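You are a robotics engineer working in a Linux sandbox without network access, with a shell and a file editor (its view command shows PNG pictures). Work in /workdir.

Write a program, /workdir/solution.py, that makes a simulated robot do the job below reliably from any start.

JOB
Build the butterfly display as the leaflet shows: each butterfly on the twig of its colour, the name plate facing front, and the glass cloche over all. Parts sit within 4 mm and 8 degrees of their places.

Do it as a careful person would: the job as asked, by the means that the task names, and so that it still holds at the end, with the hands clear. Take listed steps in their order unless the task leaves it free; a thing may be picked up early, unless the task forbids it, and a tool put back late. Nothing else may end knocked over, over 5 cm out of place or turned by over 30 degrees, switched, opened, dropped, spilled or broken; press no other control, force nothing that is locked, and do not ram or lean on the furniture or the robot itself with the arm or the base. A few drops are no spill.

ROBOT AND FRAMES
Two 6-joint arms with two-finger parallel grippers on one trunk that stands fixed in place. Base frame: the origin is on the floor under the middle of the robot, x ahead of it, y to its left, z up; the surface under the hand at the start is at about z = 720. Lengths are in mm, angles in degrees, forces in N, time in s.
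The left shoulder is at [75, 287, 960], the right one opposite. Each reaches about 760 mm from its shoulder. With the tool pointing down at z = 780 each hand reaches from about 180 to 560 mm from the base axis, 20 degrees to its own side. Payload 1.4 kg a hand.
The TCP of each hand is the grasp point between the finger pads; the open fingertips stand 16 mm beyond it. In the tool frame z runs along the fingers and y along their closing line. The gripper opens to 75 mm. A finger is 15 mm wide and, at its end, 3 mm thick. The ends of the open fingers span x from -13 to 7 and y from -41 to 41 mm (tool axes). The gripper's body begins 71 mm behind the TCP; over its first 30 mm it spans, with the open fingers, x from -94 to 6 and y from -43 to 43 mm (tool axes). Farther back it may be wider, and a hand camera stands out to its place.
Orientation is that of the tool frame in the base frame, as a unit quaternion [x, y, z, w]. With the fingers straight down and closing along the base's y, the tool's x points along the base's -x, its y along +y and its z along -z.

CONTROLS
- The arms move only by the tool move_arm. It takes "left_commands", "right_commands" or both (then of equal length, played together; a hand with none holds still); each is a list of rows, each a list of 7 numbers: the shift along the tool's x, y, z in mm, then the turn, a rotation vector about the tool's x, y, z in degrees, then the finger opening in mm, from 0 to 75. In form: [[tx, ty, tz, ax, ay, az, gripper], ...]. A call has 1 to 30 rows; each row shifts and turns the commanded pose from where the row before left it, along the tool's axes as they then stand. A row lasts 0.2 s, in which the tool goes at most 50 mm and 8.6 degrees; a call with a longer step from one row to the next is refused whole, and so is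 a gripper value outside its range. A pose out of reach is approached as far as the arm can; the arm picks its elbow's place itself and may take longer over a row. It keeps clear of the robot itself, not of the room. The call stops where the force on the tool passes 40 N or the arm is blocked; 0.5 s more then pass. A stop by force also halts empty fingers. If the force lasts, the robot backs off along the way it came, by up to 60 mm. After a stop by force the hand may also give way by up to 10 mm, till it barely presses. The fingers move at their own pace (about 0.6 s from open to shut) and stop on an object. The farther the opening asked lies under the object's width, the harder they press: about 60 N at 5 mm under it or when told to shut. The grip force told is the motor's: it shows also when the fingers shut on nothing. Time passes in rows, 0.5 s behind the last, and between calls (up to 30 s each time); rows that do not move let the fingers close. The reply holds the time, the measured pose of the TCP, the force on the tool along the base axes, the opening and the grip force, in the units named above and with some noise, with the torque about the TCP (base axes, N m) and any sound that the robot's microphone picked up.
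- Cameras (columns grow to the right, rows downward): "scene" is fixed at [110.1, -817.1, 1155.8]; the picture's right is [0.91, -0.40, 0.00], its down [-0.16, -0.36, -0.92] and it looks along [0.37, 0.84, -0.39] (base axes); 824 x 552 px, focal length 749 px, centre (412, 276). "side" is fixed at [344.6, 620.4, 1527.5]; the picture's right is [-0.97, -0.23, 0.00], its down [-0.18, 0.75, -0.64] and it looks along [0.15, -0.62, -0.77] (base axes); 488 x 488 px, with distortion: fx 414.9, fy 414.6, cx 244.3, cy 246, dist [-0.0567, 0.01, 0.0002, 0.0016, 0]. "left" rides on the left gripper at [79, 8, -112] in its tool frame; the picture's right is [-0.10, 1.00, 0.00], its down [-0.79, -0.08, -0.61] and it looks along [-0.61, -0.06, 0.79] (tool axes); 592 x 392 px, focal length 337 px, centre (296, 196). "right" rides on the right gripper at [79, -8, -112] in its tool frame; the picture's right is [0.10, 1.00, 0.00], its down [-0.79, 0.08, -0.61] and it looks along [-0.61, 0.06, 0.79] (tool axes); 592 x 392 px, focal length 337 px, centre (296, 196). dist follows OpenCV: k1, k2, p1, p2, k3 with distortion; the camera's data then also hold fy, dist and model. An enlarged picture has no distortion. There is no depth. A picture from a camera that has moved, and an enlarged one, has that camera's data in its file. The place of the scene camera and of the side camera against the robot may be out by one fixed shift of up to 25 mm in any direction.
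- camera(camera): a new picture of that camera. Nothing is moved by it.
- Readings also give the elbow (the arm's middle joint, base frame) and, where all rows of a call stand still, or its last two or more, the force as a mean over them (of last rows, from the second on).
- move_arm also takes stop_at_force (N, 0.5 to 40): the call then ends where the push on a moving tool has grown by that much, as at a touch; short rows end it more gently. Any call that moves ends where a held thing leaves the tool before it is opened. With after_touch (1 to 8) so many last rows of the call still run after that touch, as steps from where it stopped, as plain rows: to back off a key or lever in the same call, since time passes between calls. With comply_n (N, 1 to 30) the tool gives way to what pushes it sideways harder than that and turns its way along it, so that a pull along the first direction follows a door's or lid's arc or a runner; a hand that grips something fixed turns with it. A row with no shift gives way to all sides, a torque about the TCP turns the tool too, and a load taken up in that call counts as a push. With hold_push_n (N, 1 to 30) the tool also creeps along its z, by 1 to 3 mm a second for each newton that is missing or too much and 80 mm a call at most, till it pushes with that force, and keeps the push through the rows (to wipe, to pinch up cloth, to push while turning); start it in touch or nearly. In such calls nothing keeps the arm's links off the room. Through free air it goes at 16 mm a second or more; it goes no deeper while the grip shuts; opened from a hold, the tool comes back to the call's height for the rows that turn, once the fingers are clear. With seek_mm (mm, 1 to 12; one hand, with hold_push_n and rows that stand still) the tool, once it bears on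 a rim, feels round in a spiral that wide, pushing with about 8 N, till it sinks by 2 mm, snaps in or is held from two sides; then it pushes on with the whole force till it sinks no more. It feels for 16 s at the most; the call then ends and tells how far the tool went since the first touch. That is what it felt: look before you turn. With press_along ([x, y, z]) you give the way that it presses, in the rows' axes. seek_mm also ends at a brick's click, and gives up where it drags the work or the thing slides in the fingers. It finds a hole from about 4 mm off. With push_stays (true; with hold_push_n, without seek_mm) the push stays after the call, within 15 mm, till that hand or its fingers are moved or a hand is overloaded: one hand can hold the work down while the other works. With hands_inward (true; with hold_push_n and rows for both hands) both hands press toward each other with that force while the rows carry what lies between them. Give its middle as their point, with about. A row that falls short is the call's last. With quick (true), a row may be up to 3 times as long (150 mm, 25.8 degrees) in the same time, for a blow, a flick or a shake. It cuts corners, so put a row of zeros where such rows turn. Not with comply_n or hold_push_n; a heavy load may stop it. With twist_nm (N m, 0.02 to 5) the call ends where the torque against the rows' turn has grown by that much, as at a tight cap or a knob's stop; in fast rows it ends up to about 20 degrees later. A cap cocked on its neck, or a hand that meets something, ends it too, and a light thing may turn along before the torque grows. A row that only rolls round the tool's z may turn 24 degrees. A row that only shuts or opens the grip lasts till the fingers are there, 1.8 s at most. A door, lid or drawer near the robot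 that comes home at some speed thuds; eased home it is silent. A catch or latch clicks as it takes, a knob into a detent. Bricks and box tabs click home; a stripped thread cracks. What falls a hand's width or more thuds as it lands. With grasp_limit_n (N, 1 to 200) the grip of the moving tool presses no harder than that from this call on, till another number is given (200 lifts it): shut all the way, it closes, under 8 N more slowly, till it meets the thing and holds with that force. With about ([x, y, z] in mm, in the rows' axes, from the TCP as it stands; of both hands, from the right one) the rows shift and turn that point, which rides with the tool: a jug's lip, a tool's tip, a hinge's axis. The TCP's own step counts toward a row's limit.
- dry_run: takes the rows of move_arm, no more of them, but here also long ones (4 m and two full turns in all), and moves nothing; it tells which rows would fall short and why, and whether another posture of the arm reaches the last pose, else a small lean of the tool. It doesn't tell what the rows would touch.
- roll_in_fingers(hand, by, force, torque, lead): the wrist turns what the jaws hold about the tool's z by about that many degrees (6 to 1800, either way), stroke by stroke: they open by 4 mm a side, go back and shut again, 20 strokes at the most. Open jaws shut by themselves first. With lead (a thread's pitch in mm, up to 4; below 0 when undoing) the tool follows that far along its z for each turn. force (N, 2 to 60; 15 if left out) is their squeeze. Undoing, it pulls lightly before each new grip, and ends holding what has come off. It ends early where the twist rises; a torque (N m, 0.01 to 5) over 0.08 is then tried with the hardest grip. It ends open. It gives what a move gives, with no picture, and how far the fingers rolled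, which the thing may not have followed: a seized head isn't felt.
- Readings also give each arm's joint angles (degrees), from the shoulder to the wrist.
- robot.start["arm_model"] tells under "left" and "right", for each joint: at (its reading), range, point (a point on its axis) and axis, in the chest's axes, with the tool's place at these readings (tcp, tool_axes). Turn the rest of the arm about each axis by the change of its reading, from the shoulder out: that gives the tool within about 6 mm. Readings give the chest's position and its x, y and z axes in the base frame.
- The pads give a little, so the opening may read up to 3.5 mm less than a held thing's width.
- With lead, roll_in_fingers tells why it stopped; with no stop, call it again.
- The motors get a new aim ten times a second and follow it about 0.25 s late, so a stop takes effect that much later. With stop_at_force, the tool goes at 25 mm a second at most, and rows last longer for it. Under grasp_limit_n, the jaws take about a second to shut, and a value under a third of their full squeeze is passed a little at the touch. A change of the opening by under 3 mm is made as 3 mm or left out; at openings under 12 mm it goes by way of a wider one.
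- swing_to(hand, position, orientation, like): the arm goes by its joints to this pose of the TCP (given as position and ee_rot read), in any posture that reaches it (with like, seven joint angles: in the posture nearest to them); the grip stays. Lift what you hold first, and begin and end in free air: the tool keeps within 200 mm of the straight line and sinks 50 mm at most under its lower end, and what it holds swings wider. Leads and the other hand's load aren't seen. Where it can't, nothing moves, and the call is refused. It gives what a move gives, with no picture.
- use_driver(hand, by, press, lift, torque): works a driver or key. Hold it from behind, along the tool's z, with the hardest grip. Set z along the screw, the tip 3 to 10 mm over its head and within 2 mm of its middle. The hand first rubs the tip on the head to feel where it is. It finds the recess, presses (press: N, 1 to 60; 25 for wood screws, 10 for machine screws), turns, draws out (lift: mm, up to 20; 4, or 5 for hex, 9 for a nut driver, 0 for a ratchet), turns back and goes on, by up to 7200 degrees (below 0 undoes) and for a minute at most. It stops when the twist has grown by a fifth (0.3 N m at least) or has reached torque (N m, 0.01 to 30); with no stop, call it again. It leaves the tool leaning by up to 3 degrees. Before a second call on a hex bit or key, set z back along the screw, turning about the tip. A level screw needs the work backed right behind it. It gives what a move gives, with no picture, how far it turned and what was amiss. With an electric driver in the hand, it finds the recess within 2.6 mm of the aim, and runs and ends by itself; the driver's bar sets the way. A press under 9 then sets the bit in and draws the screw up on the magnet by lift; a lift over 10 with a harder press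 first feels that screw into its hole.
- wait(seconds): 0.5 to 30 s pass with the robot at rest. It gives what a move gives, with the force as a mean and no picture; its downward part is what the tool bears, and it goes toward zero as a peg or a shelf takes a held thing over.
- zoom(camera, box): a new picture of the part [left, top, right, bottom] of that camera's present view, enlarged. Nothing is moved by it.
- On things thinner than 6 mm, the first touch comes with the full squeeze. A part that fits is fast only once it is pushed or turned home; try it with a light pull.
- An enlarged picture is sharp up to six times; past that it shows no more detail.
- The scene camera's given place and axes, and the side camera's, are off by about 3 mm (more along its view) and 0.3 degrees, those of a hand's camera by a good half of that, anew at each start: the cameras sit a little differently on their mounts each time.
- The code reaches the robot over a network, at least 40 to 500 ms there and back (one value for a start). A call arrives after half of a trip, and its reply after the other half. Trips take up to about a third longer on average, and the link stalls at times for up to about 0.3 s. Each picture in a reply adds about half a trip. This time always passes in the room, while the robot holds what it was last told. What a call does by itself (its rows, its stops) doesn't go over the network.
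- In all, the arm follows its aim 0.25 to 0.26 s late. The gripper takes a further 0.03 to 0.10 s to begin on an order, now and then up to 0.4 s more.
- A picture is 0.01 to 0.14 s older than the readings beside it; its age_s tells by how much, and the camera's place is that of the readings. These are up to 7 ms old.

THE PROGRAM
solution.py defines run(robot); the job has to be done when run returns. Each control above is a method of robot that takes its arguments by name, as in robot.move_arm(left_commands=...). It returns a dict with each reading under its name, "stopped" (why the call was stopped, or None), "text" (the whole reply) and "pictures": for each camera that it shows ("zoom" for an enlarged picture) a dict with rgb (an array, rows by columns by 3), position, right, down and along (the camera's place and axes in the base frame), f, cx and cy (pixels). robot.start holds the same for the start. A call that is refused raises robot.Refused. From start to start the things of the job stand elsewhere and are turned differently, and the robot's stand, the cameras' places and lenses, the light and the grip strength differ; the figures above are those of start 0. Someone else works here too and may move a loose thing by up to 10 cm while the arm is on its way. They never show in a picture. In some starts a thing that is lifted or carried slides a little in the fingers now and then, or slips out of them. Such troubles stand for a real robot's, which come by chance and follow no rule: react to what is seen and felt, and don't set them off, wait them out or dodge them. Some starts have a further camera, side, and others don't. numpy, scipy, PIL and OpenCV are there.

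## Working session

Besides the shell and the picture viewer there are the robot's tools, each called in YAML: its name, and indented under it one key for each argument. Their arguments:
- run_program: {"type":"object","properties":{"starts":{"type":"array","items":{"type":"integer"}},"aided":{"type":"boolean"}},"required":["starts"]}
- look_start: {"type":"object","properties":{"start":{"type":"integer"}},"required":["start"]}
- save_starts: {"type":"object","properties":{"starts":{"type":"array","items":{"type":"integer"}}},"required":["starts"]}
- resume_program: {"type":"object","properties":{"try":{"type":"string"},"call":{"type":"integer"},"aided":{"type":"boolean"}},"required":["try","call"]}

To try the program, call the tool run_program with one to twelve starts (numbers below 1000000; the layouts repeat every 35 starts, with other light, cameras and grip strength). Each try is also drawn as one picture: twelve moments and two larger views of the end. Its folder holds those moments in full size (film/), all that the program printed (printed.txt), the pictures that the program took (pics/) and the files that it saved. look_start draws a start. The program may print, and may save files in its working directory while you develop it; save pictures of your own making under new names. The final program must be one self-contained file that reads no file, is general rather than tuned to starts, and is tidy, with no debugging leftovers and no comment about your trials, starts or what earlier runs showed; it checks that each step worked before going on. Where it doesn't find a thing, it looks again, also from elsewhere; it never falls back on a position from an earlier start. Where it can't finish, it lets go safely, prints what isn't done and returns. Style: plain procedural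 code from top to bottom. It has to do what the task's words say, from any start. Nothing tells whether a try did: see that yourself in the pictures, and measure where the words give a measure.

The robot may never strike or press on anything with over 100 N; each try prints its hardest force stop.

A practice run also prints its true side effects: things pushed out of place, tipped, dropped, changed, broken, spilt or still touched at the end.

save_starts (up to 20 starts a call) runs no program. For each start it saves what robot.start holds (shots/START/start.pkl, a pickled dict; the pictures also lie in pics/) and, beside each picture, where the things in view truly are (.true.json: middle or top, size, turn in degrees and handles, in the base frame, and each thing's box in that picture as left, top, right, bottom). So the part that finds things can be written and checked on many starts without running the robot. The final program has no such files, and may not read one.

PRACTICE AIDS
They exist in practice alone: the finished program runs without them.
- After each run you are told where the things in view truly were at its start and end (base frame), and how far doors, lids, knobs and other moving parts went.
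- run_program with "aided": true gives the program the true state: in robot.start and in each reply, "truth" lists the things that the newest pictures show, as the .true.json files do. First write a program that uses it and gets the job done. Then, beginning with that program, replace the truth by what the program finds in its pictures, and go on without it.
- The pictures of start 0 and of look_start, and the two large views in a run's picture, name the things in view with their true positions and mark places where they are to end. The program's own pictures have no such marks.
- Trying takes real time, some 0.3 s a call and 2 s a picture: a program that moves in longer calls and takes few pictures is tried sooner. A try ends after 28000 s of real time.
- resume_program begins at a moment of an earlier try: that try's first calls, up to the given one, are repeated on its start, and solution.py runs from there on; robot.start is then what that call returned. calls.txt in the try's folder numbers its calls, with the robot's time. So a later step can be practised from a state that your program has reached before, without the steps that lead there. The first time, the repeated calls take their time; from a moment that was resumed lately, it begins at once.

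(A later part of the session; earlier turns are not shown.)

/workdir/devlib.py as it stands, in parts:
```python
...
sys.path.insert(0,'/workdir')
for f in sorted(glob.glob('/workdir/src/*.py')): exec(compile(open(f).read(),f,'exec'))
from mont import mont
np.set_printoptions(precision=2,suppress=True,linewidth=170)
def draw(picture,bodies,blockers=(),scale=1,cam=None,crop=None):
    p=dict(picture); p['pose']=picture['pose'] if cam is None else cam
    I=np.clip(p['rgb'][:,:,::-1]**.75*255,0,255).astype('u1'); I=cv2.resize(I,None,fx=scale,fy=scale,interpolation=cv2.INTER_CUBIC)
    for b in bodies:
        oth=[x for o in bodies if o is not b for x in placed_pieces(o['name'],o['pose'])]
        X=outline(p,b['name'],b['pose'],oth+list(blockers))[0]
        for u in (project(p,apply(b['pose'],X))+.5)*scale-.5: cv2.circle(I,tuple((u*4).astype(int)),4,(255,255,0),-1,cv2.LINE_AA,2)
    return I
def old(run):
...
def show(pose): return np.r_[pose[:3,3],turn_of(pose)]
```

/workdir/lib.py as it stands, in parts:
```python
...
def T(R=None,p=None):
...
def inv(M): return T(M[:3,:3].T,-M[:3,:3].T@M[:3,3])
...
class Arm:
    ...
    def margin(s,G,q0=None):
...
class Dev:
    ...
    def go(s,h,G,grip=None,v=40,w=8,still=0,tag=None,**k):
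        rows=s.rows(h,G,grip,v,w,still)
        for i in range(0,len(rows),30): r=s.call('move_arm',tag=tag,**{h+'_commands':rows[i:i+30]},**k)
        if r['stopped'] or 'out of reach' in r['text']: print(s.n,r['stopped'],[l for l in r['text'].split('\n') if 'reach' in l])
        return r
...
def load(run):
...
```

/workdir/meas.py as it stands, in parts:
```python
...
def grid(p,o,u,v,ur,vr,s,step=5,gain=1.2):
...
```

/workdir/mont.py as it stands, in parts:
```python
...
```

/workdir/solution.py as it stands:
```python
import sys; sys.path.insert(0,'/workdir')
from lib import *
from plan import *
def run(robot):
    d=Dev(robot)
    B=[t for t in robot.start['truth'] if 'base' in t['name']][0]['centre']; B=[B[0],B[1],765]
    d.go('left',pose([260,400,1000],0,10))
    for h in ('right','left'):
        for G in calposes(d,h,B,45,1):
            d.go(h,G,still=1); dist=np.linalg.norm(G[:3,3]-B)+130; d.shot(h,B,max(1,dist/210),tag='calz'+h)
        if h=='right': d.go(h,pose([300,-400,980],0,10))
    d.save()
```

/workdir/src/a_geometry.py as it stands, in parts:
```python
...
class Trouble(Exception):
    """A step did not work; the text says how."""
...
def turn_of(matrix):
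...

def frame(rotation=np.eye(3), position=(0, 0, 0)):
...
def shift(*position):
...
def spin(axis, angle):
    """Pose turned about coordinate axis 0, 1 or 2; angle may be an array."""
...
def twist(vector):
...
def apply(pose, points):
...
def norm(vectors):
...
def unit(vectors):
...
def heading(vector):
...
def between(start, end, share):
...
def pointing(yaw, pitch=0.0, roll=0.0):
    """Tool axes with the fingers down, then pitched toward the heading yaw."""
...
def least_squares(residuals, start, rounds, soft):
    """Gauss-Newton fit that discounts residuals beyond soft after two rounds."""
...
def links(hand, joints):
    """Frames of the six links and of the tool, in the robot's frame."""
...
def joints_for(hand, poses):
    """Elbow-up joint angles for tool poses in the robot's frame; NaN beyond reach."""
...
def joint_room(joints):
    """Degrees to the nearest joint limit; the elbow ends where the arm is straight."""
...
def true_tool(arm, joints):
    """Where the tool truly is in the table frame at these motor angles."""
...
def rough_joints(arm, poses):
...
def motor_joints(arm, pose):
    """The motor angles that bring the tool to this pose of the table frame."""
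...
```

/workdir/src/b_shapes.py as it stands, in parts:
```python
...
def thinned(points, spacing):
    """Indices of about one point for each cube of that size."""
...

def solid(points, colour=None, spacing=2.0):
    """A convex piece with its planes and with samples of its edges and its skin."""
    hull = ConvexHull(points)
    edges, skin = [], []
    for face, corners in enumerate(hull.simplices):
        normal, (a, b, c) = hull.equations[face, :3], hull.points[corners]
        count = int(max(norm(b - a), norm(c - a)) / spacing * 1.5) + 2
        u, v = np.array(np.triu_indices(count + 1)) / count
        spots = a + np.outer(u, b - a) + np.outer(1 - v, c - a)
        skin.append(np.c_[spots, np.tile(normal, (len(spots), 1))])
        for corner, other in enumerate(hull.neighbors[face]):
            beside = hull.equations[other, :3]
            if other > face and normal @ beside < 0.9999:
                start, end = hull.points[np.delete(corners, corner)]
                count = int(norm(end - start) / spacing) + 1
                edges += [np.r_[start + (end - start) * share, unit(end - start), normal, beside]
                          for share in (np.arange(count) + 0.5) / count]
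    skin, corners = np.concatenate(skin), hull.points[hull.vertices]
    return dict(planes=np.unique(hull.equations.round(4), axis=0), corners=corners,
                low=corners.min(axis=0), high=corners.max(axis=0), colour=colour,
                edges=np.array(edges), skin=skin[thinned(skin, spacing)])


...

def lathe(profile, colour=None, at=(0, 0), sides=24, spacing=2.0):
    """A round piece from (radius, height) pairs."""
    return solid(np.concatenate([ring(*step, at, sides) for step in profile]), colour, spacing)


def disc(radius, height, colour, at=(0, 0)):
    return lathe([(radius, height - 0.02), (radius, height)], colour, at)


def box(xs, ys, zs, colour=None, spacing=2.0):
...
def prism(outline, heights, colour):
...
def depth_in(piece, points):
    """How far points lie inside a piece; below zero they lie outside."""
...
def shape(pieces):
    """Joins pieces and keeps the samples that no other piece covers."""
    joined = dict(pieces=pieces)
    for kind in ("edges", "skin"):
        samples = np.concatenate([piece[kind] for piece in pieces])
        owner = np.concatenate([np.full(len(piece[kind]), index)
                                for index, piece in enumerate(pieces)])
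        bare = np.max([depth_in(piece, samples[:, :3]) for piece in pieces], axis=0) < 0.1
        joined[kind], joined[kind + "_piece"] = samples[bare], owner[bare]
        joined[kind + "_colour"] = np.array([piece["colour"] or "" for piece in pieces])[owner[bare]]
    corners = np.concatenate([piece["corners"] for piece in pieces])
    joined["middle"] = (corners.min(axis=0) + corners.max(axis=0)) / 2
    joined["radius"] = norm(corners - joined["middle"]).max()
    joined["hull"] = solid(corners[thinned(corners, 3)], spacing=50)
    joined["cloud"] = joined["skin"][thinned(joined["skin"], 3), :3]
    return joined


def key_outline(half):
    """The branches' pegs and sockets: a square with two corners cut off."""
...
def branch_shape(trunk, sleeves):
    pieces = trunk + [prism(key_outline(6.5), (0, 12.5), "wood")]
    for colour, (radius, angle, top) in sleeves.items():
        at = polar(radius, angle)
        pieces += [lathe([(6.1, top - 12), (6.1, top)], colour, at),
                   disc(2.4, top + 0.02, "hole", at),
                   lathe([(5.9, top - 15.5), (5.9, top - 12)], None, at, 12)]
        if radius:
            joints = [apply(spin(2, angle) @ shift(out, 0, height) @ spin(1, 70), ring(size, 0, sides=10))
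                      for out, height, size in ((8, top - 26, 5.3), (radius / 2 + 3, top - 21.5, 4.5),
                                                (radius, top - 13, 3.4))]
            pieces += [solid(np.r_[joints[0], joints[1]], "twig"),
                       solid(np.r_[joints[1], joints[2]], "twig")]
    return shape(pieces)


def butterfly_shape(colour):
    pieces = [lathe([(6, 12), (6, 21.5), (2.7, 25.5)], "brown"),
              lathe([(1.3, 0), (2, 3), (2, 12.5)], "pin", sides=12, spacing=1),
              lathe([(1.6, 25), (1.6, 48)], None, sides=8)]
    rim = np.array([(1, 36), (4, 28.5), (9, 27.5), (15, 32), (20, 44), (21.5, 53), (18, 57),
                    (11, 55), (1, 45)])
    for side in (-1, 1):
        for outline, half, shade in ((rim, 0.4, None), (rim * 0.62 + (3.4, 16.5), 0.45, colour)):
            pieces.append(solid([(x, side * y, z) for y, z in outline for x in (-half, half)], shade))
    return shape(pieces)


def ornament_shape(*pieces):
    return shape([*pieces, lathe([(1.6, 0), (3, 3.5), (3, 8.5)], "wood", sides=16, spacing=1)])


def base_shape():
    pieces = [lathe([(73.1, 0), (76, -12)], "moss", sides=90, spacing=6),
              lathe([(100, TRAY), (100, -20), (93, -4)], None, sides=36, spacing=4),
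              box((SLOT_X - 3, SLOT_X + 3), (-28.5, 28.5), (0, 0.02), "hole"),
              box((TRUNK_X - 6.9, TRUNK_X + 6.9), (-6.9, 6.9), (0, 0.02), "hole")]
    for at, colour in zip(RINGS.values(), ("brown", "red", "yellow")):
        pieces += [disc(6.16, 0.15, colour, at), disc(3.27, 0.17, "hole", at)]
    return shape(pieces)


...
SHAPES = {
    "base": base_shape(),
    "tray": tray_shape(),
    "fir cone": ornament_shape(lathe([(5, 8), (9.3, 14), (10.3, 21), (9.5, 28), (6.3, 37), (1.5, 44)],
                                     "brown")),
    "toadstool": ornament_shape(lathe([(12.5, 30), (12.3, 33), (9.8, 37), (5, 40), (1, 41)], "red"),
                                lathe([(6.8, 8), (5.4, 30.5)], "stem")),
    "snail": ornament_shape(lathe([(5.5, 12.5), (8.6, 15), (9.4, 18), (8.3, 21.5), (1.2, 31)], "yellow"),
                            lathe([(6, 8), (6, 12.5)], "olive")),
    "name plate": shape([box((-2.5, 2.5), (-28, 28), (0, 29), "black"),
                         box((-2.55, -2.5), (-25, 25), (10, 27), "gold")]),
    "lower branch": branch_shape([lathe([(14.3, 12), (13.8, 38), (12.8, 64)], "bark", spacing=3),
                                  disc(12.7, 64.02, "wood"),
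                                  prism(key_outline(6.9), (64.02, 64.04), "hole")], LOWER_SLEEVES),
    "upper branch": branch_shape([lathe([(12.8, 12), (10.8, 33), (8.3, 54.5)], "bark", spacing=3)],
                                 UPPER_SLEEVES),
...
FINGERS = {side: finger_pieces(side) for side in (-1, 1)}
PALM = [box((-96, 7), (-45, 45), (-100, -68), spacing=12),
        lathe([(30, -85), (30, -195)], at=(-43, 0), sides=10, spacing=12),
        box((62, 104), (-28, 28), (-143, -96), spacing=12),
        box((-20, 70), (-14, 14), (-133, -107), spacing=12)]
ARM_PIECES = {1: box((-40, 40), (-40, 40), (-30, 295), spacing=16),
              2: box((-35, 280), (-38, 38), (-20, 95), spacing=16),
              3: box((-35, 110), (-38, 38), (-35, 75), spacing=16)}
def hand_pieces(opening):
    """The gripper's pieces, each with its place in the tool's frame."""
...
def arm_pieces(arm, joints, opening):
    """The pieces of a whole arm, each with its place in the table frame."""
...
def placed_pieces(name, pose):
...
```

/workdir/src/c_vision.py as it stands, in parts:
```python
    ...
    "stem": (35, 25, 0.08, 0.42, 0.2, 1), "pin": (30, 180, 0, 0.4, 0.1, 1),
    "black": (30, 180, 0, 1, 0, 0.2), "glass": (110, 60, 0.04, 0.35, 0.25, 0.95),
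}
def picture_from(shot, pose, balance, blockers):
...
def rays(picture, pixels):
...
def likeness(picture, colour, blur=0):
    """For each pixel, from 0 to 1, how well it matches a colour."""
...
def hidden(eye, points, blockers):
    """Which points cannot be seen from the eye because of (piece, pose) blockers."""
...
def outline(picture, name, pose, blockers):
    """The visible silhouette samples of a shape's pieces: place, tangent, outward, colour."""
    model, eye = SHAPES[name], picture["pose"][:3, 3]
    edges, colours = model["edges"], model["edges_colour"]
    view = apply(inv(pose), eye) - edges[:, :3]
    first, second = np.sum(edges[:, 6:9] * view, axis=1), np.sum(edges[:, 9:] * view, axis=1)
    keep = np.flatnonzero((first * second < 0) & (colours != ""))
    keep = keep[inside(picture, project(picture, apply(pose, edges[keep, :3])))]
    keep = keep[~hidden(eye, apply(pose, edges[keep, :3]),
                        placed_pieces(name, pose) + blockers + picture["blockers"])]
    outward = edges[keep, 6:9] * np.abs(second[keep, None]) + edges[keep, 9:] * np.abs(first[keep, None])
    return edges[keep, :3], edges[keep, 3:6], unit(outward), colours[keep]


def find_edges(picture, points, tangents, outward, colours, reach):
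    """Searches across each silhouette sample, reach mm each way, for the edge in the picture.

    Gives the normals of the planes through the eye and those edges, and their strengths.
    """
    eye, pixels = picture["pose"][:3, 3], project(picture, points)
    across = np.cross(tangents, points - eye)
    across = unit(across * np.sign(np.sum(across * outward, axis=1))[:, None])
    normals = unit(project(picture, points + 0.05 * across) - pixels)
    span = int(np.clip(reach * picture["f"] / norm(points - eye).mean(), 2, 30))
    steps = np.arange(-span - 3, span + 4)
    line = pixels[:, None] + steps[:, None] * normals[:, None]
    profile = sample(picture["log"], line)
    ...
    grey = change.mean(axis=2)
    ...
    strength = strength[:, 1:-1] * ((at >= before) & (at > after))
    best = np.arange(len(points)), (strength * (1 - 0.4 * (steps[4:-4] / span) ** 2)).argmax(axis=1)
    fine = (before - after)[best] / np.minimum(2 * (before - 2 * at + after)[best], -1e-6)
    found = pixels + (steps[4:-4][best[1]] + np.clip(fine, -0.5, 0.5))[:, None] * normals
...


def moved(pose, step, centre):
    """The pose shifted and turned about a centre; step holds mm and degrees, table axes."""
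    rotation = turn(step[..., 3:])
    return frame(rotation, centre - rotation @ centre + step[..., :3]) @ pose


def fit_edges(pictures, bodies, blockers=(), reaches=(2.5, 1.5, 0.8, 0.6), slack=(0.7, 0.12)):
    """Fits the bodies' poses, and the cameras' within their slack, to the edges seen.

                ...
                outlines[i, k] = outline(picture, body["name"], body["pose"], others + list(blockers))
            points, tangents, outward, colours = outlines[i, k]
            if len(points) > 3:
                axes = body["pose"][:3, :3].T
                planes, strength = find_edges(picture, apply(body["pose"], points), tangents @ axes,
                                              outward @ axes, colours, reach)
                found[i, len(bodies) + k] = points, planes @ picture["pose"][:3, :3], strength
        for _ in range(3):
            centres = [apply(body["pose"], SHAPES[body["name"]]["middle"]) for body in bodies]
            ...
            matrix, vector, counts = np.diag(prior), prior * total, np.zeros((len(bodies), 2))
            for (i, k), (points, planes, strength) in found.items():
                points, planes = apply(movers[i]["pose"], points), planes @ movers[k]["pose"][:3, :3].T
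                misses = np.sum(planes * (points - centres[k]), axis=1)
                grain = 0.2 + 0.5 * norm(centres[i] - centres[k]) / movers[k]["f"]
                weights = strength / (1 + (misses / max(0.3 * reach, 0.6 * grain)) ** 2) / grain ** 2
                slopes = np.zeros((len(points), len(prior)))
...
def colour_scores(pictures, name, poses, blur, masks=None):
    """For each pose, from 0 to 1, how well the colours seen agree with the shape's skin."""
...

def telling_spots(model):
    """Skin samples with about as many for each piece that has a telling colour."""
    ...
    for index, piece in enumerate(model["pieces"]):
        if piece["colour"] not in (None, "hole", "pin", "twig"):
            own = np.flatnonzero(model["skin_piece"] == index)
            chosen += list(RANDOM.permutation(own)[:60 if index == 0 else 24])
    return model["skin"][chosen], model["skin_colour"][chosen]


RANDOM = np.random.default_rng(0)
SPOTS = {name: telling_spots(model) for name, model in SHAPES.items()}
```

View /workdir/v/a.png

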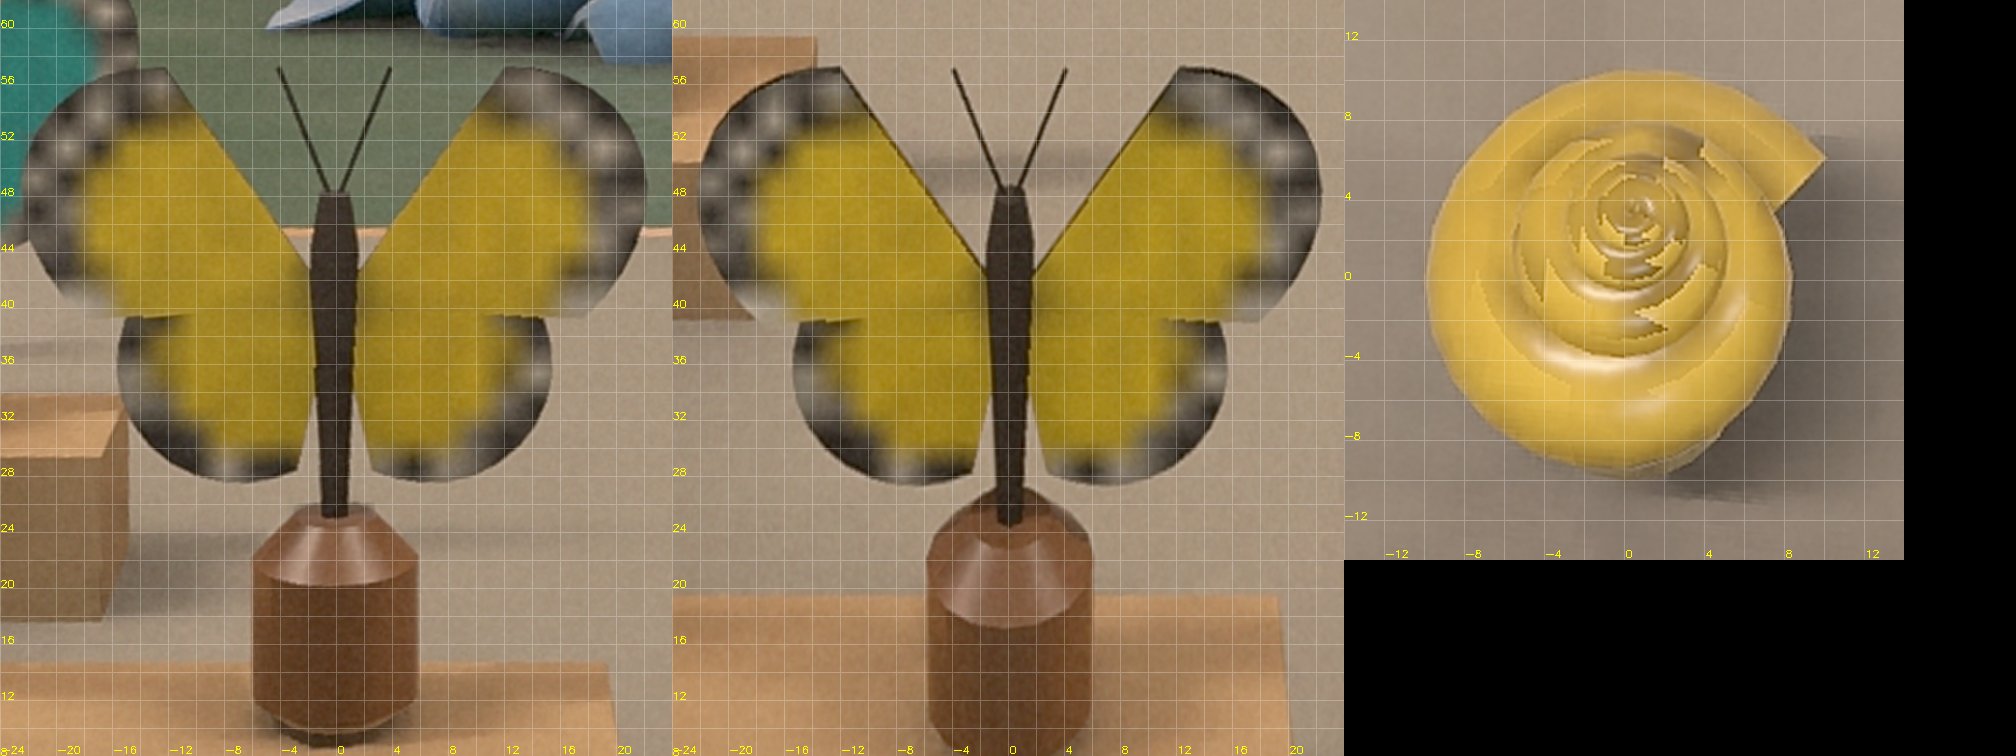

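```bash
cd /workdir && python3 - <<'E'
import re
s=open('src/b_shapes.py').read()
s=s.replace('''def solid(points, colour=None, spacing=2.0):
    """A convex piece with its planes and with samples of its edges and its skin."""''','''def solid(points, colour=None, spacing=2.0, rough=0.0):
    """A convex piece with its planes and with samples of its edges and its skin.

    rough tells by how many mm the real outline may differ from the piece's.
    """''')
s=s.replace("high=corners.max(axis=0), colour=colour,","high=corners.max(axis=0), colour=colour, rough=rough,")
s=s.replace('''def lathe(profile, colour=None, at=(0, 0), sides=24, spacing=2.0):''','''def lathe(profile, colour=None, at=(0, 0), sides=24, spacing=2.0, rough=0.0):''')
s=s.replace("for step in profile]), colour, spacing)","for step in profile]), colour, spacing, rough)")
s=s.replace("lathe([(radius, height - 0.02), (radius, height)], colour, at)","lathe([(radius, height - 0.03), (radius, height + 0.03)], colour, at)")
s=s.replace('''    for kind in ("edges", "skin"):
        samples = np.concatenate([piece[kind] for piece in pieces])
        owner = np.concatenate([np.full(len(piece[kind]), index)
                                for index, piece in enumerate(pieces)])
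        bare = np.max([depth_in(piece, samples[:, :3]) for piece in pieces], axis=0) < 0.1
        joined[kind], joined[kind + "_piece"] = samples[bare], owner[bare]
        joined[kind + "_colour"] = np.array([piece["colour"] or "" for piece in pieces])[owner[bare]]
''','''    for kind, cover in (("edges", 0.1), ("skin", 0.01)):
        samples = np.concatenate([piece[kind] for piece in pieces])
        owner = np.repeat(np.arange(len(pieces)), [len(piece[kind]) for piece in pieces])
        bare = np.max([depth_in(piece, samples[:, :3]) for piece in pieces], axis=0) < cover
        joined[kind], joined[kind + "_owner"] = samples[bare], owner[bare]
    joined["colours"] = np.array([piece["colour"] or "" for piece in pieces])
    joined["rough"] = np.array([piece["rough"] if piece["colour"] else np.inf for piece in pieces])
''')
s=s.replace('''    joined["cloud"] = joined["skin"][thinned(joined["skin"], 3), :3]''','''    joined["cloud"] = joined["skin"][thinned(joined["skin"], 2.5 + joined["radius"] / 150), :3]''')
s=s.replace('disc(2.4, top + 0.02, "hole", at)','disc(2.4, top, "hole", at)')
s=s.replace('''            pieces += [solid(np.r_[joints[0], joints[1]], "twig"),
                       solid(np.r_[joints[1], joints[2]], "twig")]''','''            pieces += [solid(np.r_[joints[0], joints[1]], "twig", 3, 0.8),
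                       solid(np.r_[joints[1], joints[2]], "twig", 3, 0.8)]''')
a=s.index('def butterfly_shape'); b=s.index('def ornament_shape')
s=s[:a]+'''def butterfly_shape(colour):
    fore = [(1, 39.4), (1, 41.5), (12.1, 57.2), (15.5, 56.7), (18.7, 55), (21, 52.2), (22.2, 48.5),
            (21.8, 45), (20.3, 41.8), (17.8, 39.3)]
    hind = [(1, 41), (2.6, 28.5), (6.5, 27.4), (10.3, 28.3), (13.3, 30.5), (15.2, 33.7), (15.4, 37),
            (14.3, 41)]
    patch = [(2, 36), (4, 30.5), (9, 31), (16.5, 43), (17, 49), (11, 52.5), (2, 41.5)]
    pieces = [lathe([(6, 12), (6, 21.5), (2.7, 25.5)], "brown"),
              lathe([(1.3, 0), (2, 3), (2, 12.5)], "pin", sides=12, spacing=1),
              lathe([(0.9, 25), (1.7, 43), (1.1, 48.3)], "black", sides=8, rough=0.2)]
    for side in (-1, 1):
        for corners, half, shade, rough in ((fore, 0.35, "wing", 0.4), (hind, 0.2, "wing", 0.4),
                                            (patch, 0.4, colour, np.inf)):
            corners = [(x, side * y, z) for y, z in corners for x in (-half, half)]
            pieces.append(solid(corners, shade, rough=rough))
    return shape(pieces)


'''+s[b:]
s=s.replace('''lathe([(100, TRAY), (100, -20), (93, -4)], None, sides=36, spacing=4)''','''lathe([(100, TRAY), (100, -20), (93, -4)], "mahogany", sides=36, spacing=4, rough=np.inf)''')
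s=s.replace('(0, 0.02), "hole")','(-0.03, 0.03), "hole")')
s=s.replace('disc(3.27, 0.17, "hole", at)','disc(3.27, 0.18, "hole", at)')
s=s.replace('''(1.5, 44)],
                                     "brown")),''','''(1.5, 44)],
                                     "brown", rough=0.7)),''')
s=s.replace('''[(5.5, 12.5), (8.6, 15), (9.4, 18), (8.3, 21.5), (1.2, 31)], "yellow"),''','''[(5.5, 13.5), (8.4, 16), (9.2, 19), (8.2, 22), (1.2, 31)], "shell",
                                  rough=1.2),''')
s=s.replace('''"bark", spacing=3),
                                  disc(12.7, 64.02, "wood"),
                                  prism(key_outline(6.9), (64.02, 64.04), "hole")]''','''"bark", spacing=3, rough=0.3),
                                  disc(12.7, 64, "wood"),
                                  prism(key_outline(6.9), (64, 64.06), "hole")]''')
s=s.replace('''(8.3, 54.5)], "bark", spacing=3)]''','''(8.3, 54.5)], "bark", spacing=3, rough=0.4)]''')
s=s.replace('box((-2.55, -2.5)','box((-2.53, -2.47)')
open('src/b_shapes.py','w').write(s)

s=open('src/c_vision.py').read()
s=s.replace('''place, tangent, outward, colour."""''','''place, tangent, outward, piece."""''')
s=s.replace('edges, colours = model["edges"], model["edges_colour"]','edges, owners = model["edges"], model["edges_owner"]')
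s=s.replace('(colours != "")','np.isfinite(model["rough"][owners])').replace('unit(outward), colours[keep]','unit(outward), owners[keep]')
s=s.replace('''            points, tangents, outward, colours = outlines[i, k]
            if len(points) > 3:
                axes = body["pose"][:3, :3].T
                planes, strength = find_edges(picture, apply(body["pose"], points), tangents @ axes,
                                              outward @ axes, colours, reach)
                found[i, len(bodies) + k] = points, planes @ picture["pose"][:3, :3], strength
''','''            points, tangents, outward, owners = outlines[i, k]
            if len(points) > 3:
                model, axes = SHAPES[body["name"]], body["pose"][:3, :3].T
                planes, strength = find_edges(picture, apply(body["pose"], points), tangents @ axes,
                                              outward @ axes, model["colours"][owners],
                                              reach + model["rough"][owners])
                found[i, len(bodies) + k] = (points, planes @ picture["pose"][:3, :3], strength,
                                             model["rough"][owners])
''')
s=s.replace("(points, planes, strength) in found","(points, planes, strength, rough) in found").replace("grain = 0.2 + 0.5 *","grain = 0.2 + rough + 0.5 *")
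s=s.replace("max(0.3 * reach, 0.6 * grain)","np.maximum(0.3 * reach, 0.6 * grain)")
s=s.replace('''    span = int(np.clip(reach * picture["f"] / norm(points - eye).mean(), 2, 30))
    steps = np.arange(-span - 3, span + 4)''','''    spans = np.clip(reach * picture["f"] / norm(points - eye), 2, 40)[:, None]
    steps = np.arange(-int(spans.max()) - 4, int(spans.max()) + 5)''')
s=s.replace('''    best = np.arange(len(points)), (strength * (1 - 0.4 * (steps[4:-4] / span) ** 2)).argmax(axis=1)
''','''    strength *= np.abs(steps[4:-4]) <= spans
    best = np.arange(len(points)), (strength * (1 - 0.4 * (steps[4:-4] / spans) ** 2)).argmax(axis=1)
''')
s=s.replace('''not in (None, "hole", "pin", "twig"):
            own = np.flatnonzero(model["skin_piece"] == index)''','''not in (None, "hole", "pin", "twig", "wing"):
            own = np.flatnonzero(model["skin_owner"] == index)''').replace('model["skin_colour"][chosen]','model["colours"][model["skin_owner"][chosen]]')
s=s.replace('''    "black": (30,''','''    "shell": (41, 7, 0.6, 0.95, 0.25, 1), "mahogany": (12, 10, 0.4, 0.85, 0.08, 0.6),
    "wing": (30, 180, 0, 0.45, 0, 0.5),
    "black": (30,''')
s=s.replace('''def telling_spots''','''def search(pictures, name, seeds, doubt, blockers=None, rounds=6, count=400):
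    """Improves poses by trial: copies the best ones with ever smaller random changes.

    doubt gives the first changes, in mm and degrees for the table's axes. With
    blockers, only what is in sight at the first seed counts. Gives pose and score.
    """
    masks = None
    if blockers is not None:
        points, own = apply(seeds[0], SPOTS[name][0][:, :3]), placed_pieces(name, seeds[0])
        masks = [~hidden(picture["pose"][:3, 3], points, own + blockers + picture["blockers"])
                 for picture in pictures]
    poses, spread = np.asarray(seeds), np.repeat(doubt, 6 // len(doubt)).astype(float)
    for index in range(rounds + 1):
        blur = 2.0 if index < 3 else 0.7
        scores = colour_scores(pictures, name, poses, blur, masks)
        best = poses[np.argsort(-scores)[:count // 16]]
        parents = best[RANDOM.integers(len(best), size=count)]
        steps = RANDOM.normal(size=(count, 6)) * spread * 0.7 ** index
        middles = parents[:, :3, :3] @ SHAPES[name]["middle"] + parents[:, :3, 3]
        poses = np.concatenate([best, moved(parents, steps, middles)])
    return best[0], scores.max()


def telling_spots''')
s=s.replace("return frame(rotation, centre - rotation @ centre + step[..., :3]) @ pose","return frame(rotation, centre - (rotation @ centre[..., None])[..., 0] + step[..., :3]) @ pose")
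open('src/c_vision.py','w').write(s)
E
cat > src/d_motion.py <<'E'


# ------------------------------------------------------------------ motion

REST = np.array([0.0, -8.0, 78.0, 70.0, 0.0, 0.0])
OPEN = 75.0


def reading_of(reply, hand):
    return frame(Rotation.from_quat(reply[hand + "_ee_rot"]).as_matrix(), reply[hand + "_position"])


def camera_of(shot):
    return frame(np.array([shot["right"], shot["down"], shot["along"]]).T, shot["position"])


def new_arm(start, hand):
    reading, shot = reading_of(start, hand), start["pictures"][hand]
    lens = inv(reading) @ camera_of(shot)
    return dict(hand=hand, command=reading, joints=joints_for(hand, reading), play=0.0,
                offsets=np.zeros(6), mount=shift(0, 0, -MOSS_HEIGHT), lens=lens, camera=lens,
                f=shot["f"], centre=np.array([shot["cx"], shot["cy"]]), balance=np.ones(3),
                size=np.array(shot["rgb"].shape[1::-1]), opening=OPEN, width=start[hand + "_width"],
                holds=None, held=None, load=0.0)


def tool_of(arm):
    return true_tool(arm, arm["joints"])


def send(cell, arm, poses, speed=1.0, **options):
    """Commands a run of poses in the robot's frame; tells whether the call was stopped."""
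    rows = []
    for pose in poses:
        step = inv(arm["command"]) @ pose
        count = int(max(norm(step[:3, 3]) / 48, norm(turn_of(step)) / 8.3) / speed) + 1
        for index in range(count):
            row = inv(between(np.eye(4), step, index / count)) @ between(np.eye(4), step, (index + 1) / count)
            rows.append([*map(float, row[:3, 3]), *map(float, turn_of(row)), float(arm["opening"])])
        arm["command"] = pose
    for first in range(0, len(rows), 30):
        reply = cell["robot"].move_arm(**{arm["hand"] + "_commands": rows[first:first + 30]}, **options)
        for hand, each in cell["arms"].items():
            joints = joints_for(hand, reading_of(reply, hand))
            play = np.clip(each["play"] + each["joints"][0] - joints[0], -FIRST_JOINT_PLAY, FIRST_JOINT_PLAY)
            each.update(joints=joints, play=play, width=reply[hand + "_width"])
        if reply["stopped"]:
            break
    reading = reading_of(reply, arm["hand"])
    lag = inv(reading) @ arm["command"]
    if reply["stopped"] or norm(lag[:3, 3]) > 25 or norm(turn_of(lag)) > 5:
        arm["command"] = reading
    return bool(reply["stopped"])


def set_fingers(cell, arm, opening, **options):
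    arm["opening"] = opening
    send(cell, arm, [arm["command"]] * 2, **options)


def nudge(cell, arm, pose, share=1.0, speed=0.5, **options):
    """Moves straight by a share of the way from where the tool is to a pose."""
    joints = joints_for(arm["hand"], arm["command"]) + share * (motor_joints(arm, pose) - arm["joints"])
    if not joint_room(joints) > -3:
        raise Trouble("a pose is out of the %s arm's reach" % arm["hand"])
    return send(cell, arm, [links(arm["hand"], joints)[-1]], speed, **options)


def settle(cell, arm, pose, within=0.8, tries=5):
    """Nudges the tool until the readings put it at a pose."""
    for index in range(tries):
        error = inv(tool_of(arm)) @ pose
        if norm(error[:3, 3]) < within and norm(turn_of(error)) < within + 0.5:
            break
        nudge(cell, arm, pose, 1.0 if index == 0 else 0.8)


def sheet(corner, across, up, spacing=14):
    """Points over a parallelogram."""
    u, v = (np.linspace(0, 1, int(norm(np.array(side)) / spacing) + 2) for side in (across, up))
    return (np.array(corner) + u[:, None, None] * np.array(across) + v[:, None] * np.array(up)).reshape(-1, 3)


BEAM = np.r_[sheet((160, -485, 825), (0, 970, 0), (0, 0, 70)), sheet((100, -485, 895), (0, 970, 0), (60, 0, 0))]
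LEAFLET = sheet((172, -200, TABLE), (0, 800, 0), (120, 0, 280), 20)


def obstacles(cell, arm, without=(), other_arm=True):
    """Points on all that this arm must not touch, highest first; each with a margin."""
    groups = [(apply(arm["mount"], BEAM), 12), (LEAFLET, 8)]
    for name, pose in cell["poses"].items():
        if name not in without:
            groups.append((apply(pose, SHAPES[name]["cloud"]), 4 if name == "cloche" else 0))
    if "cloche" not in cell["poses"] and not any(each["holds"] == "cloche" for each in cell["arms"].values()):
        groups.append((sheet((-60, 180, 178), (230, 0, 0), (0, 340, 0)), 4))
    if other_arm:
        other = cell["arms"][OTHER[arm["hand"]]]
        groups += [(apply(pose, piece["skin"][:, :3]), 15)
                   for piece, pose in carried_pieces(other, other["joints"])]
    cloud = np.concatenate([np.c_[points, np.full(len(points), margin)] for points, margin in groups])
    return cloud[np.argsort(-cloud[:, 2])].T.copy()


def carried_pieces(arm, joints):
    pieces = arm_pieces(arm, joints, max(arm["width"], arm["opening"]))
    if arm["holds"]:
        pieces.append((SHAPES[arm["holds"]]["hull"], true_tool(arm, joints) @ arm["held"]))
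    return pieces


def floor_under(points):
    on_tray = (np.abs(points[..., 0] + 16) < 152) & (np.abs(points[..., 1] - 3) < 439)
    return np.where(on_tray, TRAY - 0.5, TABLE)


def clearance(pieces, cloud, enough, floor=True):
    """The least gap between (piece, pose) pairs and a cloud or the floor, up to enough."""
    least = enough
    for piece, pose in pieces:
        corners = apply(pose, piece["corners"])
        low, high = corners.min(axis=0) - enough - 15, corners.max(axis=0) + enough + 15
        if floor:
            least = min(least, (corners[:, 2] - floor_under(corners)).min())
        near = cloud[:, np.searchsorted(-cloud[2], -high[2]):np.searchsorted(-cloud[2], -low[2])]
        near = near[:, (near[0] > low[0]) & (near[0] < high[0]) & (near[1] > low[1]) & (near[1] < high[1])]
        if near.size:
            local = (near[:3].T - pose[:3, 3]) @ pose[:3, :3]
            least = min(least, -(depth_in(piece, local) + near[3]).max())
    return least


def leg(arm, start, end, spacing):
    """Joint angles from start to end, so that no part of the hand moves farther between two."""
    count = int(np.abs(end - start) @ (8, 7, 6, 4, 3, 2) / spacing) + 2
    return np.linspace(start, end, count)


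def route(arm, goal, cloud):
    """Corners of a way in joint angles that stays clear, lifted as far as it has to be."""
    start = arm["joints"]
    gaps = [clearance(carried_pieces(arm, joints), cloud, 14) - 1 for joints in (start, goal)]

    def is_clear(corners):
        for begin, end in zip(corners, corners[1:]):
            for joints in leg(arm, begin, end, 14):
                ramps = [gap + 0.02 * (np.abs(joints - near) @ (8, 7, 6, 4, 3, 2))
                         for gap, near in zip(gaps, (start, goal))]
                if joint_room(joints) < -2 or clearance(carried_pieces(arm, joints), cloud, 14) < min(13, *ramps):
                    return False
        return True

    def lifted(joints, lift):
        return np.clip(joints + lift * np.array([0, -1, 0, 0.3, 0, 0]), JOINT_LOW + 1, JOINT_HIGH - 1)

    lifts = sorted(itertools.product((0, 6, 12, 20, 30), repeat=2), key=sum)
    ways = [[lifted(start, first), lifted(goal, last)] for first, last in lifts]
    ways += [[first, REST, last] for first, last in ways]
    ways += [[first, (first + last) / 2 + RANDOM.normal(size=6) * 18, last] for first, last in ways[:25] * 6]
    for way in ways:
        corners = [start] + [joints for joints in way if np.abs(joints - start).max() > 0
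                             and np.abs(joints - goal).max() > 0] + [goal]
        if is_clear(corners):
            return corners
    return None


def travel(cell, arm, goal):
    """Takes the arm to these joint angles; the other arm makes way if it has to."""
    corners = route(arm, goal, obstacles(cell, arm))
    other = cell["arms"][OTHER[arm["hand"]]]
    if corners is None and np.abs(other["joints"] - REST).max() > 3 and not other["holds"]:
        away = route(other, REST, obstacles(cell, other))
        if away is not None:
            follow(cell, other, away)
            corners = route(arm, goal, obstacles(cell, arm))
    if corners is None:
        raise Trouble("no clear way for the %s arm" % arm["hand"])
    follow(cell, arm, corners)


def follow(cell, arm, corners):
    poses, speed = [], 0.5 if arm["load"] else 0.95
    for begin, end in zip(corners, corners[1:]):
        fine = links(arm["hand"], np.linspace(begin, end, 40))[-1]
        steps = inv(fine[:-1]) @ fine[1:]
        rows = np.cumsum(np.r_[0, np.maximum(norm(steps[:, :3, 3]) / 48, norm(turn_of(steps)) / 8.3)]) / speed
        count = int(rows[-1] * 1.03) + 1
        marks = np.r_[0.4, np.arange(1, count + 1) - 0.4, count, count] / count
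        shares = np.interp(np.sort(marks) * rows[-1], rows, np.linspace(0, 1, 40))
        poses += list(links(arm["hand"], begin + shares[:, None] * (end - begin))[-1])
    if send(cell, arm, poses[:-1]):
        raise Trouble("the %s arm was stopped on its way" % arm["hand"])
E
cat > src/e_looking.py <<'E'


# ----------------------------------------------------------------- looking

def photograph(cell, arm, point, radius):
    """A picture by this hand's camera, enlarged to a ball round a point."""
    local = apply(inv(tool_of(arm) @ arm["camera"]), point)
    half = np.clip(radius * arm["f"] / max(local[2], 1) / arm["size"][1], 1 / 12, 0.5) * arm["size"]
    middle = np.clip(arm["centre"] + arm["f"] * local[:2] / max(local[2], 1), half, arm["size"] - half)
    reply = cell["robot"].zoom(camera=arm["hand"], box=[*map(float, middle - half), *map(float, middle + half)])
    shot = reply["pictures"]["zoom"]
    joints = joints_for(arm["hand"], camera_of(shot) @ inv(arm["lens"]))
    tool, other = true_tool(arm, joints), cell["arms"][OTHER[arm["hand"]]]
    blockers = [(piece, tool @ place) for piece, place in hand_pieces(arm["width"])[:8]]
    blockers += arm_pieces(other, other["joints"], other["width"])
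    picture = picture_from(shot, tool @ arm["camera"], arm["balance"], blockers)
    return dict(picture, joints=joints, play=arm["play"])


def standing_pieces(cell, without=()):
    """The pieces of all things at rest that can hide something."""
    return [piece for name, pose in cell["poses"].items() if name not in (*without, "cloche")
            for piece in placed_pieces(name, pose)]


def viewpoints(arm, point, distances, pitches):
    """Reachable joint angles that show a point beyond the fingertips, with the camera's places."""
    yaw, pitch, distance = (grid.ravel() for grid in
                            np.meshgrid(np.arange(-120, 121, 12.0), pitches, distances))
    tools = pointing(yaw, pitch)
    cameras = tools @ arm["camera"]
    eyes = point - distance[:, None] * (cameras[:, :3, :3] @ unit(np.array([0, -0.3, 1])))
    tools[:, :3, 3] = eyes - cameras[:, :3, 3]
    joints = rough_joints(arm, tools)
    reachable = joint_room(joints) > 4
    return joints[reachable], eyes[reachable]


def go_to_best(cell, arm, joints, costs, gap=25):
    """Travels to the cheapest of these postures that is clear; gives its index."""
    cloud = obstacles(cell, arm)
    for index in np.argsort(costs):
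        if clearance(carried_pieces(arm, joints[index]), cloud, gap) >= gap:
            corners = route(arm, joints[index], cloud)
            if corners is not None:
                follow(cell, arm, corners)
                return index
    raise Trouble("the %s hand finds no place to look from" % arm["hand"])


def look_at(cell, arm, point, radius, count, distances=(240, 300, 360), earlier=()):
    """Pictures of a ball round a point, from directions that differ well."""
    pictures = []
    for _ in range(count):
        joints, eyes = viewpoints(arm, point, distances, (-8, 4, 16, 28, 38))
        costs = np.abs(joints - arm["joints"]).max(axis=1) / 8 + norm(eyes - point) / 12
        for picture in (*earlier, *pictures):
            apart = np.degrees(np.arccos(np.clip(unit(eyes - point) @ unit(picture["pose"][:3, 3] - point), -1, 1)))
            costs += np.maximum(50 - apart, 0) ** 2 / 30
        go_to_best(cell, arm, joints, costs)
        pictures.append(photograph(cell, arm, point, radius))
    return pictures


def blobs(picture, colour, least):
    """Rays to the patches of a colour, largest first, with their areas in square radians."""
    mask = (likeness(picture, colour, 1) > 0.5).astype(np.uint8)
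    _, _, stats, middles = cv2.connectedComponentsWithStats(mask)
    areas = stats[1:, cv2.CC_STAT_AREA] / picture["f"] ** 2
    order = [index for index in np.argsort(-areas) if areas[index] > least]
    return rays(picture, middles[1:][order]), areas[order]


def sight_base(picture, guess, doubt):
    """The base's pose in one picture, with the weights of its six values; None if unsure."""
    pose, _ = search([picture], "base", guess, doubt)
    body = dict(name="base", pose=pose, doubt=(20, 10))
    _, matrix = fit_edges([picture], [body], reaches=(4, 2.5, 1.5, 1, 0.7), slack=(0.4, 0.04))
    if body["support"] < 0.5:
        return None
    return body["pose"], np.linalg.cholesky(inv(inv(matrix)[:6, :6])).T


def find_base(cell):
    """Looks over the table for the moss and makes the base's frame the table frame."""
    for point, hand in itertools.product(((490, -50, 0), (430, 100, 0), (520, -200, 0)), HANDS[::-1]):
        arm, point = cell["arms"][hand], np.array(point, float)
        joints, eyes = viewpoints(arm, point, (380, 420), (4, 16))
        travel(cell, arm, joints[np.abs(joints - REST).max(axis=1).argmin()])
        picture = photograph(cell, arm, point, 190)
        eye = picture["pose"][:3, 3]
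        for ray in blobs(picture, "moss", 0.01)[0][:3]:
            seeds = [shift(eye - ray * eye[2] / ray[2] * scale) @ spin(2, yaw)
                     for scale in (0.9, 0.95, 1, 1.05, 1.1) for yaw in range(0, 360, 5)]
            sighting = sight_base(picture, seeds, (8, 3))
            if sighting:
                base = shift(sighting[0][:2, 3].tolist() + [0]) @ spin(2, heading(sighting[0][:, 0]))
                for each in cell["arms"].values():
                    each["mount"] = inv(base) @ each["mount"]
                cell["poses"].update(base=np.eye(4), tray=np.eye(4))
                return
        travel(cell, arm, REST)
    raise Trouble("the base was not found")


def calibrate(cell, arm):
    """Fits the arm's mounting, joint offsets and camera to pictures of the base."""
    start, values, sightings, used = dict(arm), np.zeros(18), [], []
    doubts, middle = np.repeat([25, 2, 1.5, 1.5, 1.5, 0.2], 3), SHAPES["base"]["middle"]
    shoulder = shift(SHOULDER[arm["hand"]])

    def tuned(values):
        return dict(mount=start["mount"] @ shoulder @ twist(values[:6]) @ inv(shoulder),
                    offsets=values[6:12], camera=arm["lens"] @ twist(values[12:]))

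    def residuals(values):
        joints, play, seen, weights = map(np.array, zip(*sightings))
        trial = dict(arm, play=play, **tuned(values))
        bases = true_tool(trial, joints) @ trial["camera"] @ seen
        errors = np.c_[bases[:, :3, :3] @ middle + bases[:, :3, 3] - middle, turn_of(bases)]
        return np.r_[(weights @ errors[..., None]).ravel(), values / doubts]

    while len(sightings) < 10:
        if len(used) > 18:
            raise Trouble("the %s camera does not see the base well" % arm["hand"])
        early = len(sightings) < 2
        joints, eyes = viewpoints(arm, np.zeros(3), (330, 400) if early else (250, 320, 400), (-8, 4, 16, 28, 38))
        tips = true_tool(arm, joints)[:, 2, 3]
        costs = np.abs(joints - arm["joints"]).max(axis=1) / 8 + 1000 * (tips < (150 if early else 100))
        if used:
            costs -= np.min([norm((joints - each) * (2, 1, 1, 1, 1, 0.5)) for each in used], axis=0)
        used.append(joints[go_to_best(cell, arm, joints, costs, 50 if early else 25)])
        picture = photograph(cell, arm, np.zeros(3), 130 if early else 95)
        sighting = sight_base(picture, [np.eye(4)], (15, 3) if len(sightings) < 3 else (5, 1))
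        if sighting:
            sightings.append((picture["joints"], picture["play"], inv(picture["pose"]) @ sighting[0], sighting[1]))
            values = least_squares(residuals, values, 4, 2.5)
            arm.update(tuned(values))
E
cat > src/z_main.py <<'E'


def run(robot):
    cell = dict(robot=robot, poses={}, arms={hand: new_arm(robot.start, hand) for hand in HANDS})
    for arm in cell["arms"].values():
        follow(cell, arm, [arm["joints"], REST])
    find_base(cell)
    for hand in HANDS[::-1]:
        calibrate(cell, cell["arms"][hand])
        travel(cell, cell["arms"][hand], REST)
    for hand, point, radius in (("left", (-30, 190, -20), 150), ("left", (-30, 400, -20), 150), ("right", (-50, -130, -10), 130), ("right", (-30, -310, -10), 130)):
        look_at(cell, cell["arms"][hand], np.array(point, float), radius, 3, (360, 420))
E
cat > dev_tail.py <<'E'


# ======================================================= development logging
import pickle as _pk, time as _tm, traceback as _tb, os as _os
np.set_printoptions(precision=2, suppress=True, linewidth=200)
_D = dict(n=0, calls=0, t0=_tm.time(), time=0, cell=None)
_LOG = open("log.txt", "w", buffering=1)
def log(*a): print("[%d %.0fs]" % (_D["calls"], _D["time"]), *a, file=_LOG)
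def _show(pose): return np.r_[pose[:3, 3], turn_of(pose)]
class _Proxy:
    def __init__(s, r): s.r = r; s.start = r.start; s.Refused = r.Refused
    def __getattr__(s, name):
        def f(**k):
            r = getattr(s.r, name)(**k); _D["calls"] += 1; _D["reply"] = r; _D["time"] = r.get("time", _D["time"])
            if name == "move_arm":
                h = "left" if "left_commands" in k else "right"
                _D.setdefault("moves", []).append((_D["calls"], h, k, {a: b for a, b in r.items() if a != "pictures"}, _D["cell"]["arms"][h]["command"].copy()))
                odd = [l for l in r["text"].split("\n") if ":" not in l or any(w in l.lower() for w in ("reach", "short", "sound", "heard", "thud", "click", "seek", "felt"))]
                if r["stopped"] or odd: log("   !", h, r["stopped"], odd)
            return r
        return f
_PIECES = {id(p): i for i, p in enumerate([*FINGERS[-1], *FINGERS[1], *PALM, *ARM_PIECES.values()])}
_photograph = photograph
def photograph(cell, arm, point, radius):
    p = _photograph(cell, arm, point, radius); p["n"] = _D["calls"]; shot = _D["reply"]["pictures"]["zoom"]
    cv2.imwrite("p%04d.png" % p["n"], shot["rgb"][:, :, ::-1])
    _pk.dump(dict(shot={a: b for a, b in shot.items() if a != "rgb"}, pose=p["pose"], hand=arm["hand"], point=point, radius=radius, arms=cell["arms"], poses=cell["poses"],
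                  blockers=[(_PIECES[id(a)], b) for a, b in p["blockers"]]), open("p%04d.pkl" % p["n"], "wb"))
    return p
def _trace(name, fmt):
    g = globals().get(name)
    if g is None: return
    def f(*a, **k):
        t = _tm.time()
        try: r = g(*a, **k)
        except Trouble as e: log(name, "TROUBLE", e); raise
        try: log(name, fmt(r, *a, **k), "(%.1fs)" % (_tm.time() - t))
        except Exception as e: log(name, "fmt error", repr(e))
        return r
    globals()[name] = f
def _fit_text(r, pictures, bodies, *a, **k):
    _D.setdefault("fits", []).append((_D["calls"], [p.get("n") for p in pictures], [dict(b) for b in bodies], r[0]))
    return "#%d %s " % (len(_D["fits"]) - 1, [p.get("n") for p in pictures]) + " ".join("%s %s s%.2f" % (b["name"], _show(b["pose"]), b["support"]) for b in bodies)
_trace("fit_edges", _fit_text)
_trace("calibrate", lambda r, cell, arm: (arm["hand"], arm["offsets"], _show(arm["mount"]), _show(inv(arm["lens"]) @ arm["camera"])))
_trace("follow", lambda r, cell, arm, corners: (arm["hand"], len(corners), tool_of(arm)[:3, 3].round()))
_new_arm = new_arm
_send = send
def send(cell, *a, **k):
    _D["cell"] = cell
    return _send(cell, *a, **k)
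exec(open("/workdir/dev_extra.py").read())
_run = run
def run(robot):
    try: _run(_Proxy(robot))
    except Exception: log(_tb.format_exc()); print(_tb.format_exc()[-600:])
    finally:
        _pk.dump({k: _D.get(k) for k in ("fits", "moves")}, open("log.pkl", "wb"))
        print("calls", _D["calls"], "robot time %.0f" % _D["time"], "real %.0f" % (_tm.time() - _D["t0"]))
E
touch dev_extra.py
cat > build.py <<'E'
import glob,sys
s=''.join(open(f).read() for f in sorted(glob.glob('/workdir/src/*.py')))
if 'final' not in sys.argv:
    s+=open('/workdir/dev_tail.py').read().replace('exec(open("/workdir/dev_extra.py").read())',open('/workdir/dev_extra.py').read())
open('/workdir/solution.py','w').write(s); print(len(s.split('\n')),'lines')
E
python3 build.py; cat > t.py <<'E'
from devlib import *
print(links('left',REST)[-1].round(2))
s=pickle.load(open('shots/0/start.pkl','rb')); print(s['left_ee_rot'],s['left_position'],{k:v for k,v in s['pictures']['left'].items() if k!='rgb'})
P=old(6); t=time.time()
for n in list(P)[:16]:
    p=P[n](); r=sight_base(p,[twist([10,-8,5,1,2,2])],(15,3)); print(n,round(p['f']),r and show(r[0]),time.time()-t)
E
python3 t.py
```

```text
1056 lines
[[  -0.77    0.      0.64  373.72]
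 [   0.      1.      0.    300.  ]
 [  -0.64    0.     -0.77 1149.34]
 [   0.      0.      0.      1.  ]]
[0.001, 1.0, -0.004, -0.004] [255.9, 90.4, 1014.1] {'position': array([ 176.9,   98.1, 1126.8]), 'right': array([ 0.1 ,  0.99, -0.01]), 'down': array([ 0.79, -0.07,  0.61]), 'along': array([ 0.6 , -0.07, -0.79]), 'f': 336.8, 'cx': 296.0, 'cy': 196.0, 'age_s': 0.045}
3 337 [-0.16 -0.    0.05 -0.23 -0.56  0.12] 0.08373522758483887
4 674 [ 0.07  0.   -0.4  -0.05 -0.17 -0.  ] 0.1670682430267334
6 337 [-0.14  0.19  0.31 -0.11 -0.17  0.08] 0.24982333183288574
7 674 [-0.15  0.18 -0.09 -0.   -0.1   0.02] 0.33279967308044434
9 337 None 0.41222286224365234
10 674 [ 0.14  0.1  -0.04  0.04 -0.12  0.01] 0.4951193332672119
12 337 [-0.43  0.86  0.15  0.16 -0.46  0.07] 0.5728178024291992
13 674 [-0.51  0.84 -0.05  0.01 -0.02  0.08] 0.6524066925048828
15 337 [ 0.09  0.07  0.27  0.06 -0.28  0.03] 0.7318644523620605
16 674 [0.14 0.07 0.   0.02 0.01 0.01] 0.813525915145874
18 337 [-0.1   0.4   0.42  0.05 -0.29 -0.  ] 0.8910300731658936
19 674 [-0.17  0.4   0.38  0.08 -0.01  0.  ] 0.9761176109313965
21 337 [-0.24  0.95  0.53  0.18 -0.49  0.14] 1.055802583694458
22 674 [-0.37  0.48  0.39  0.01 -0.01  0.07] 1.1408367156982422
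24 337 [-0.23 -0.21  0.68  0.04 -0.24  0.02] 1.2208192348480225
25 674 [ 0.23  0.37 -4.    0.76  6.23  0.86] 1.3021292686462402
```

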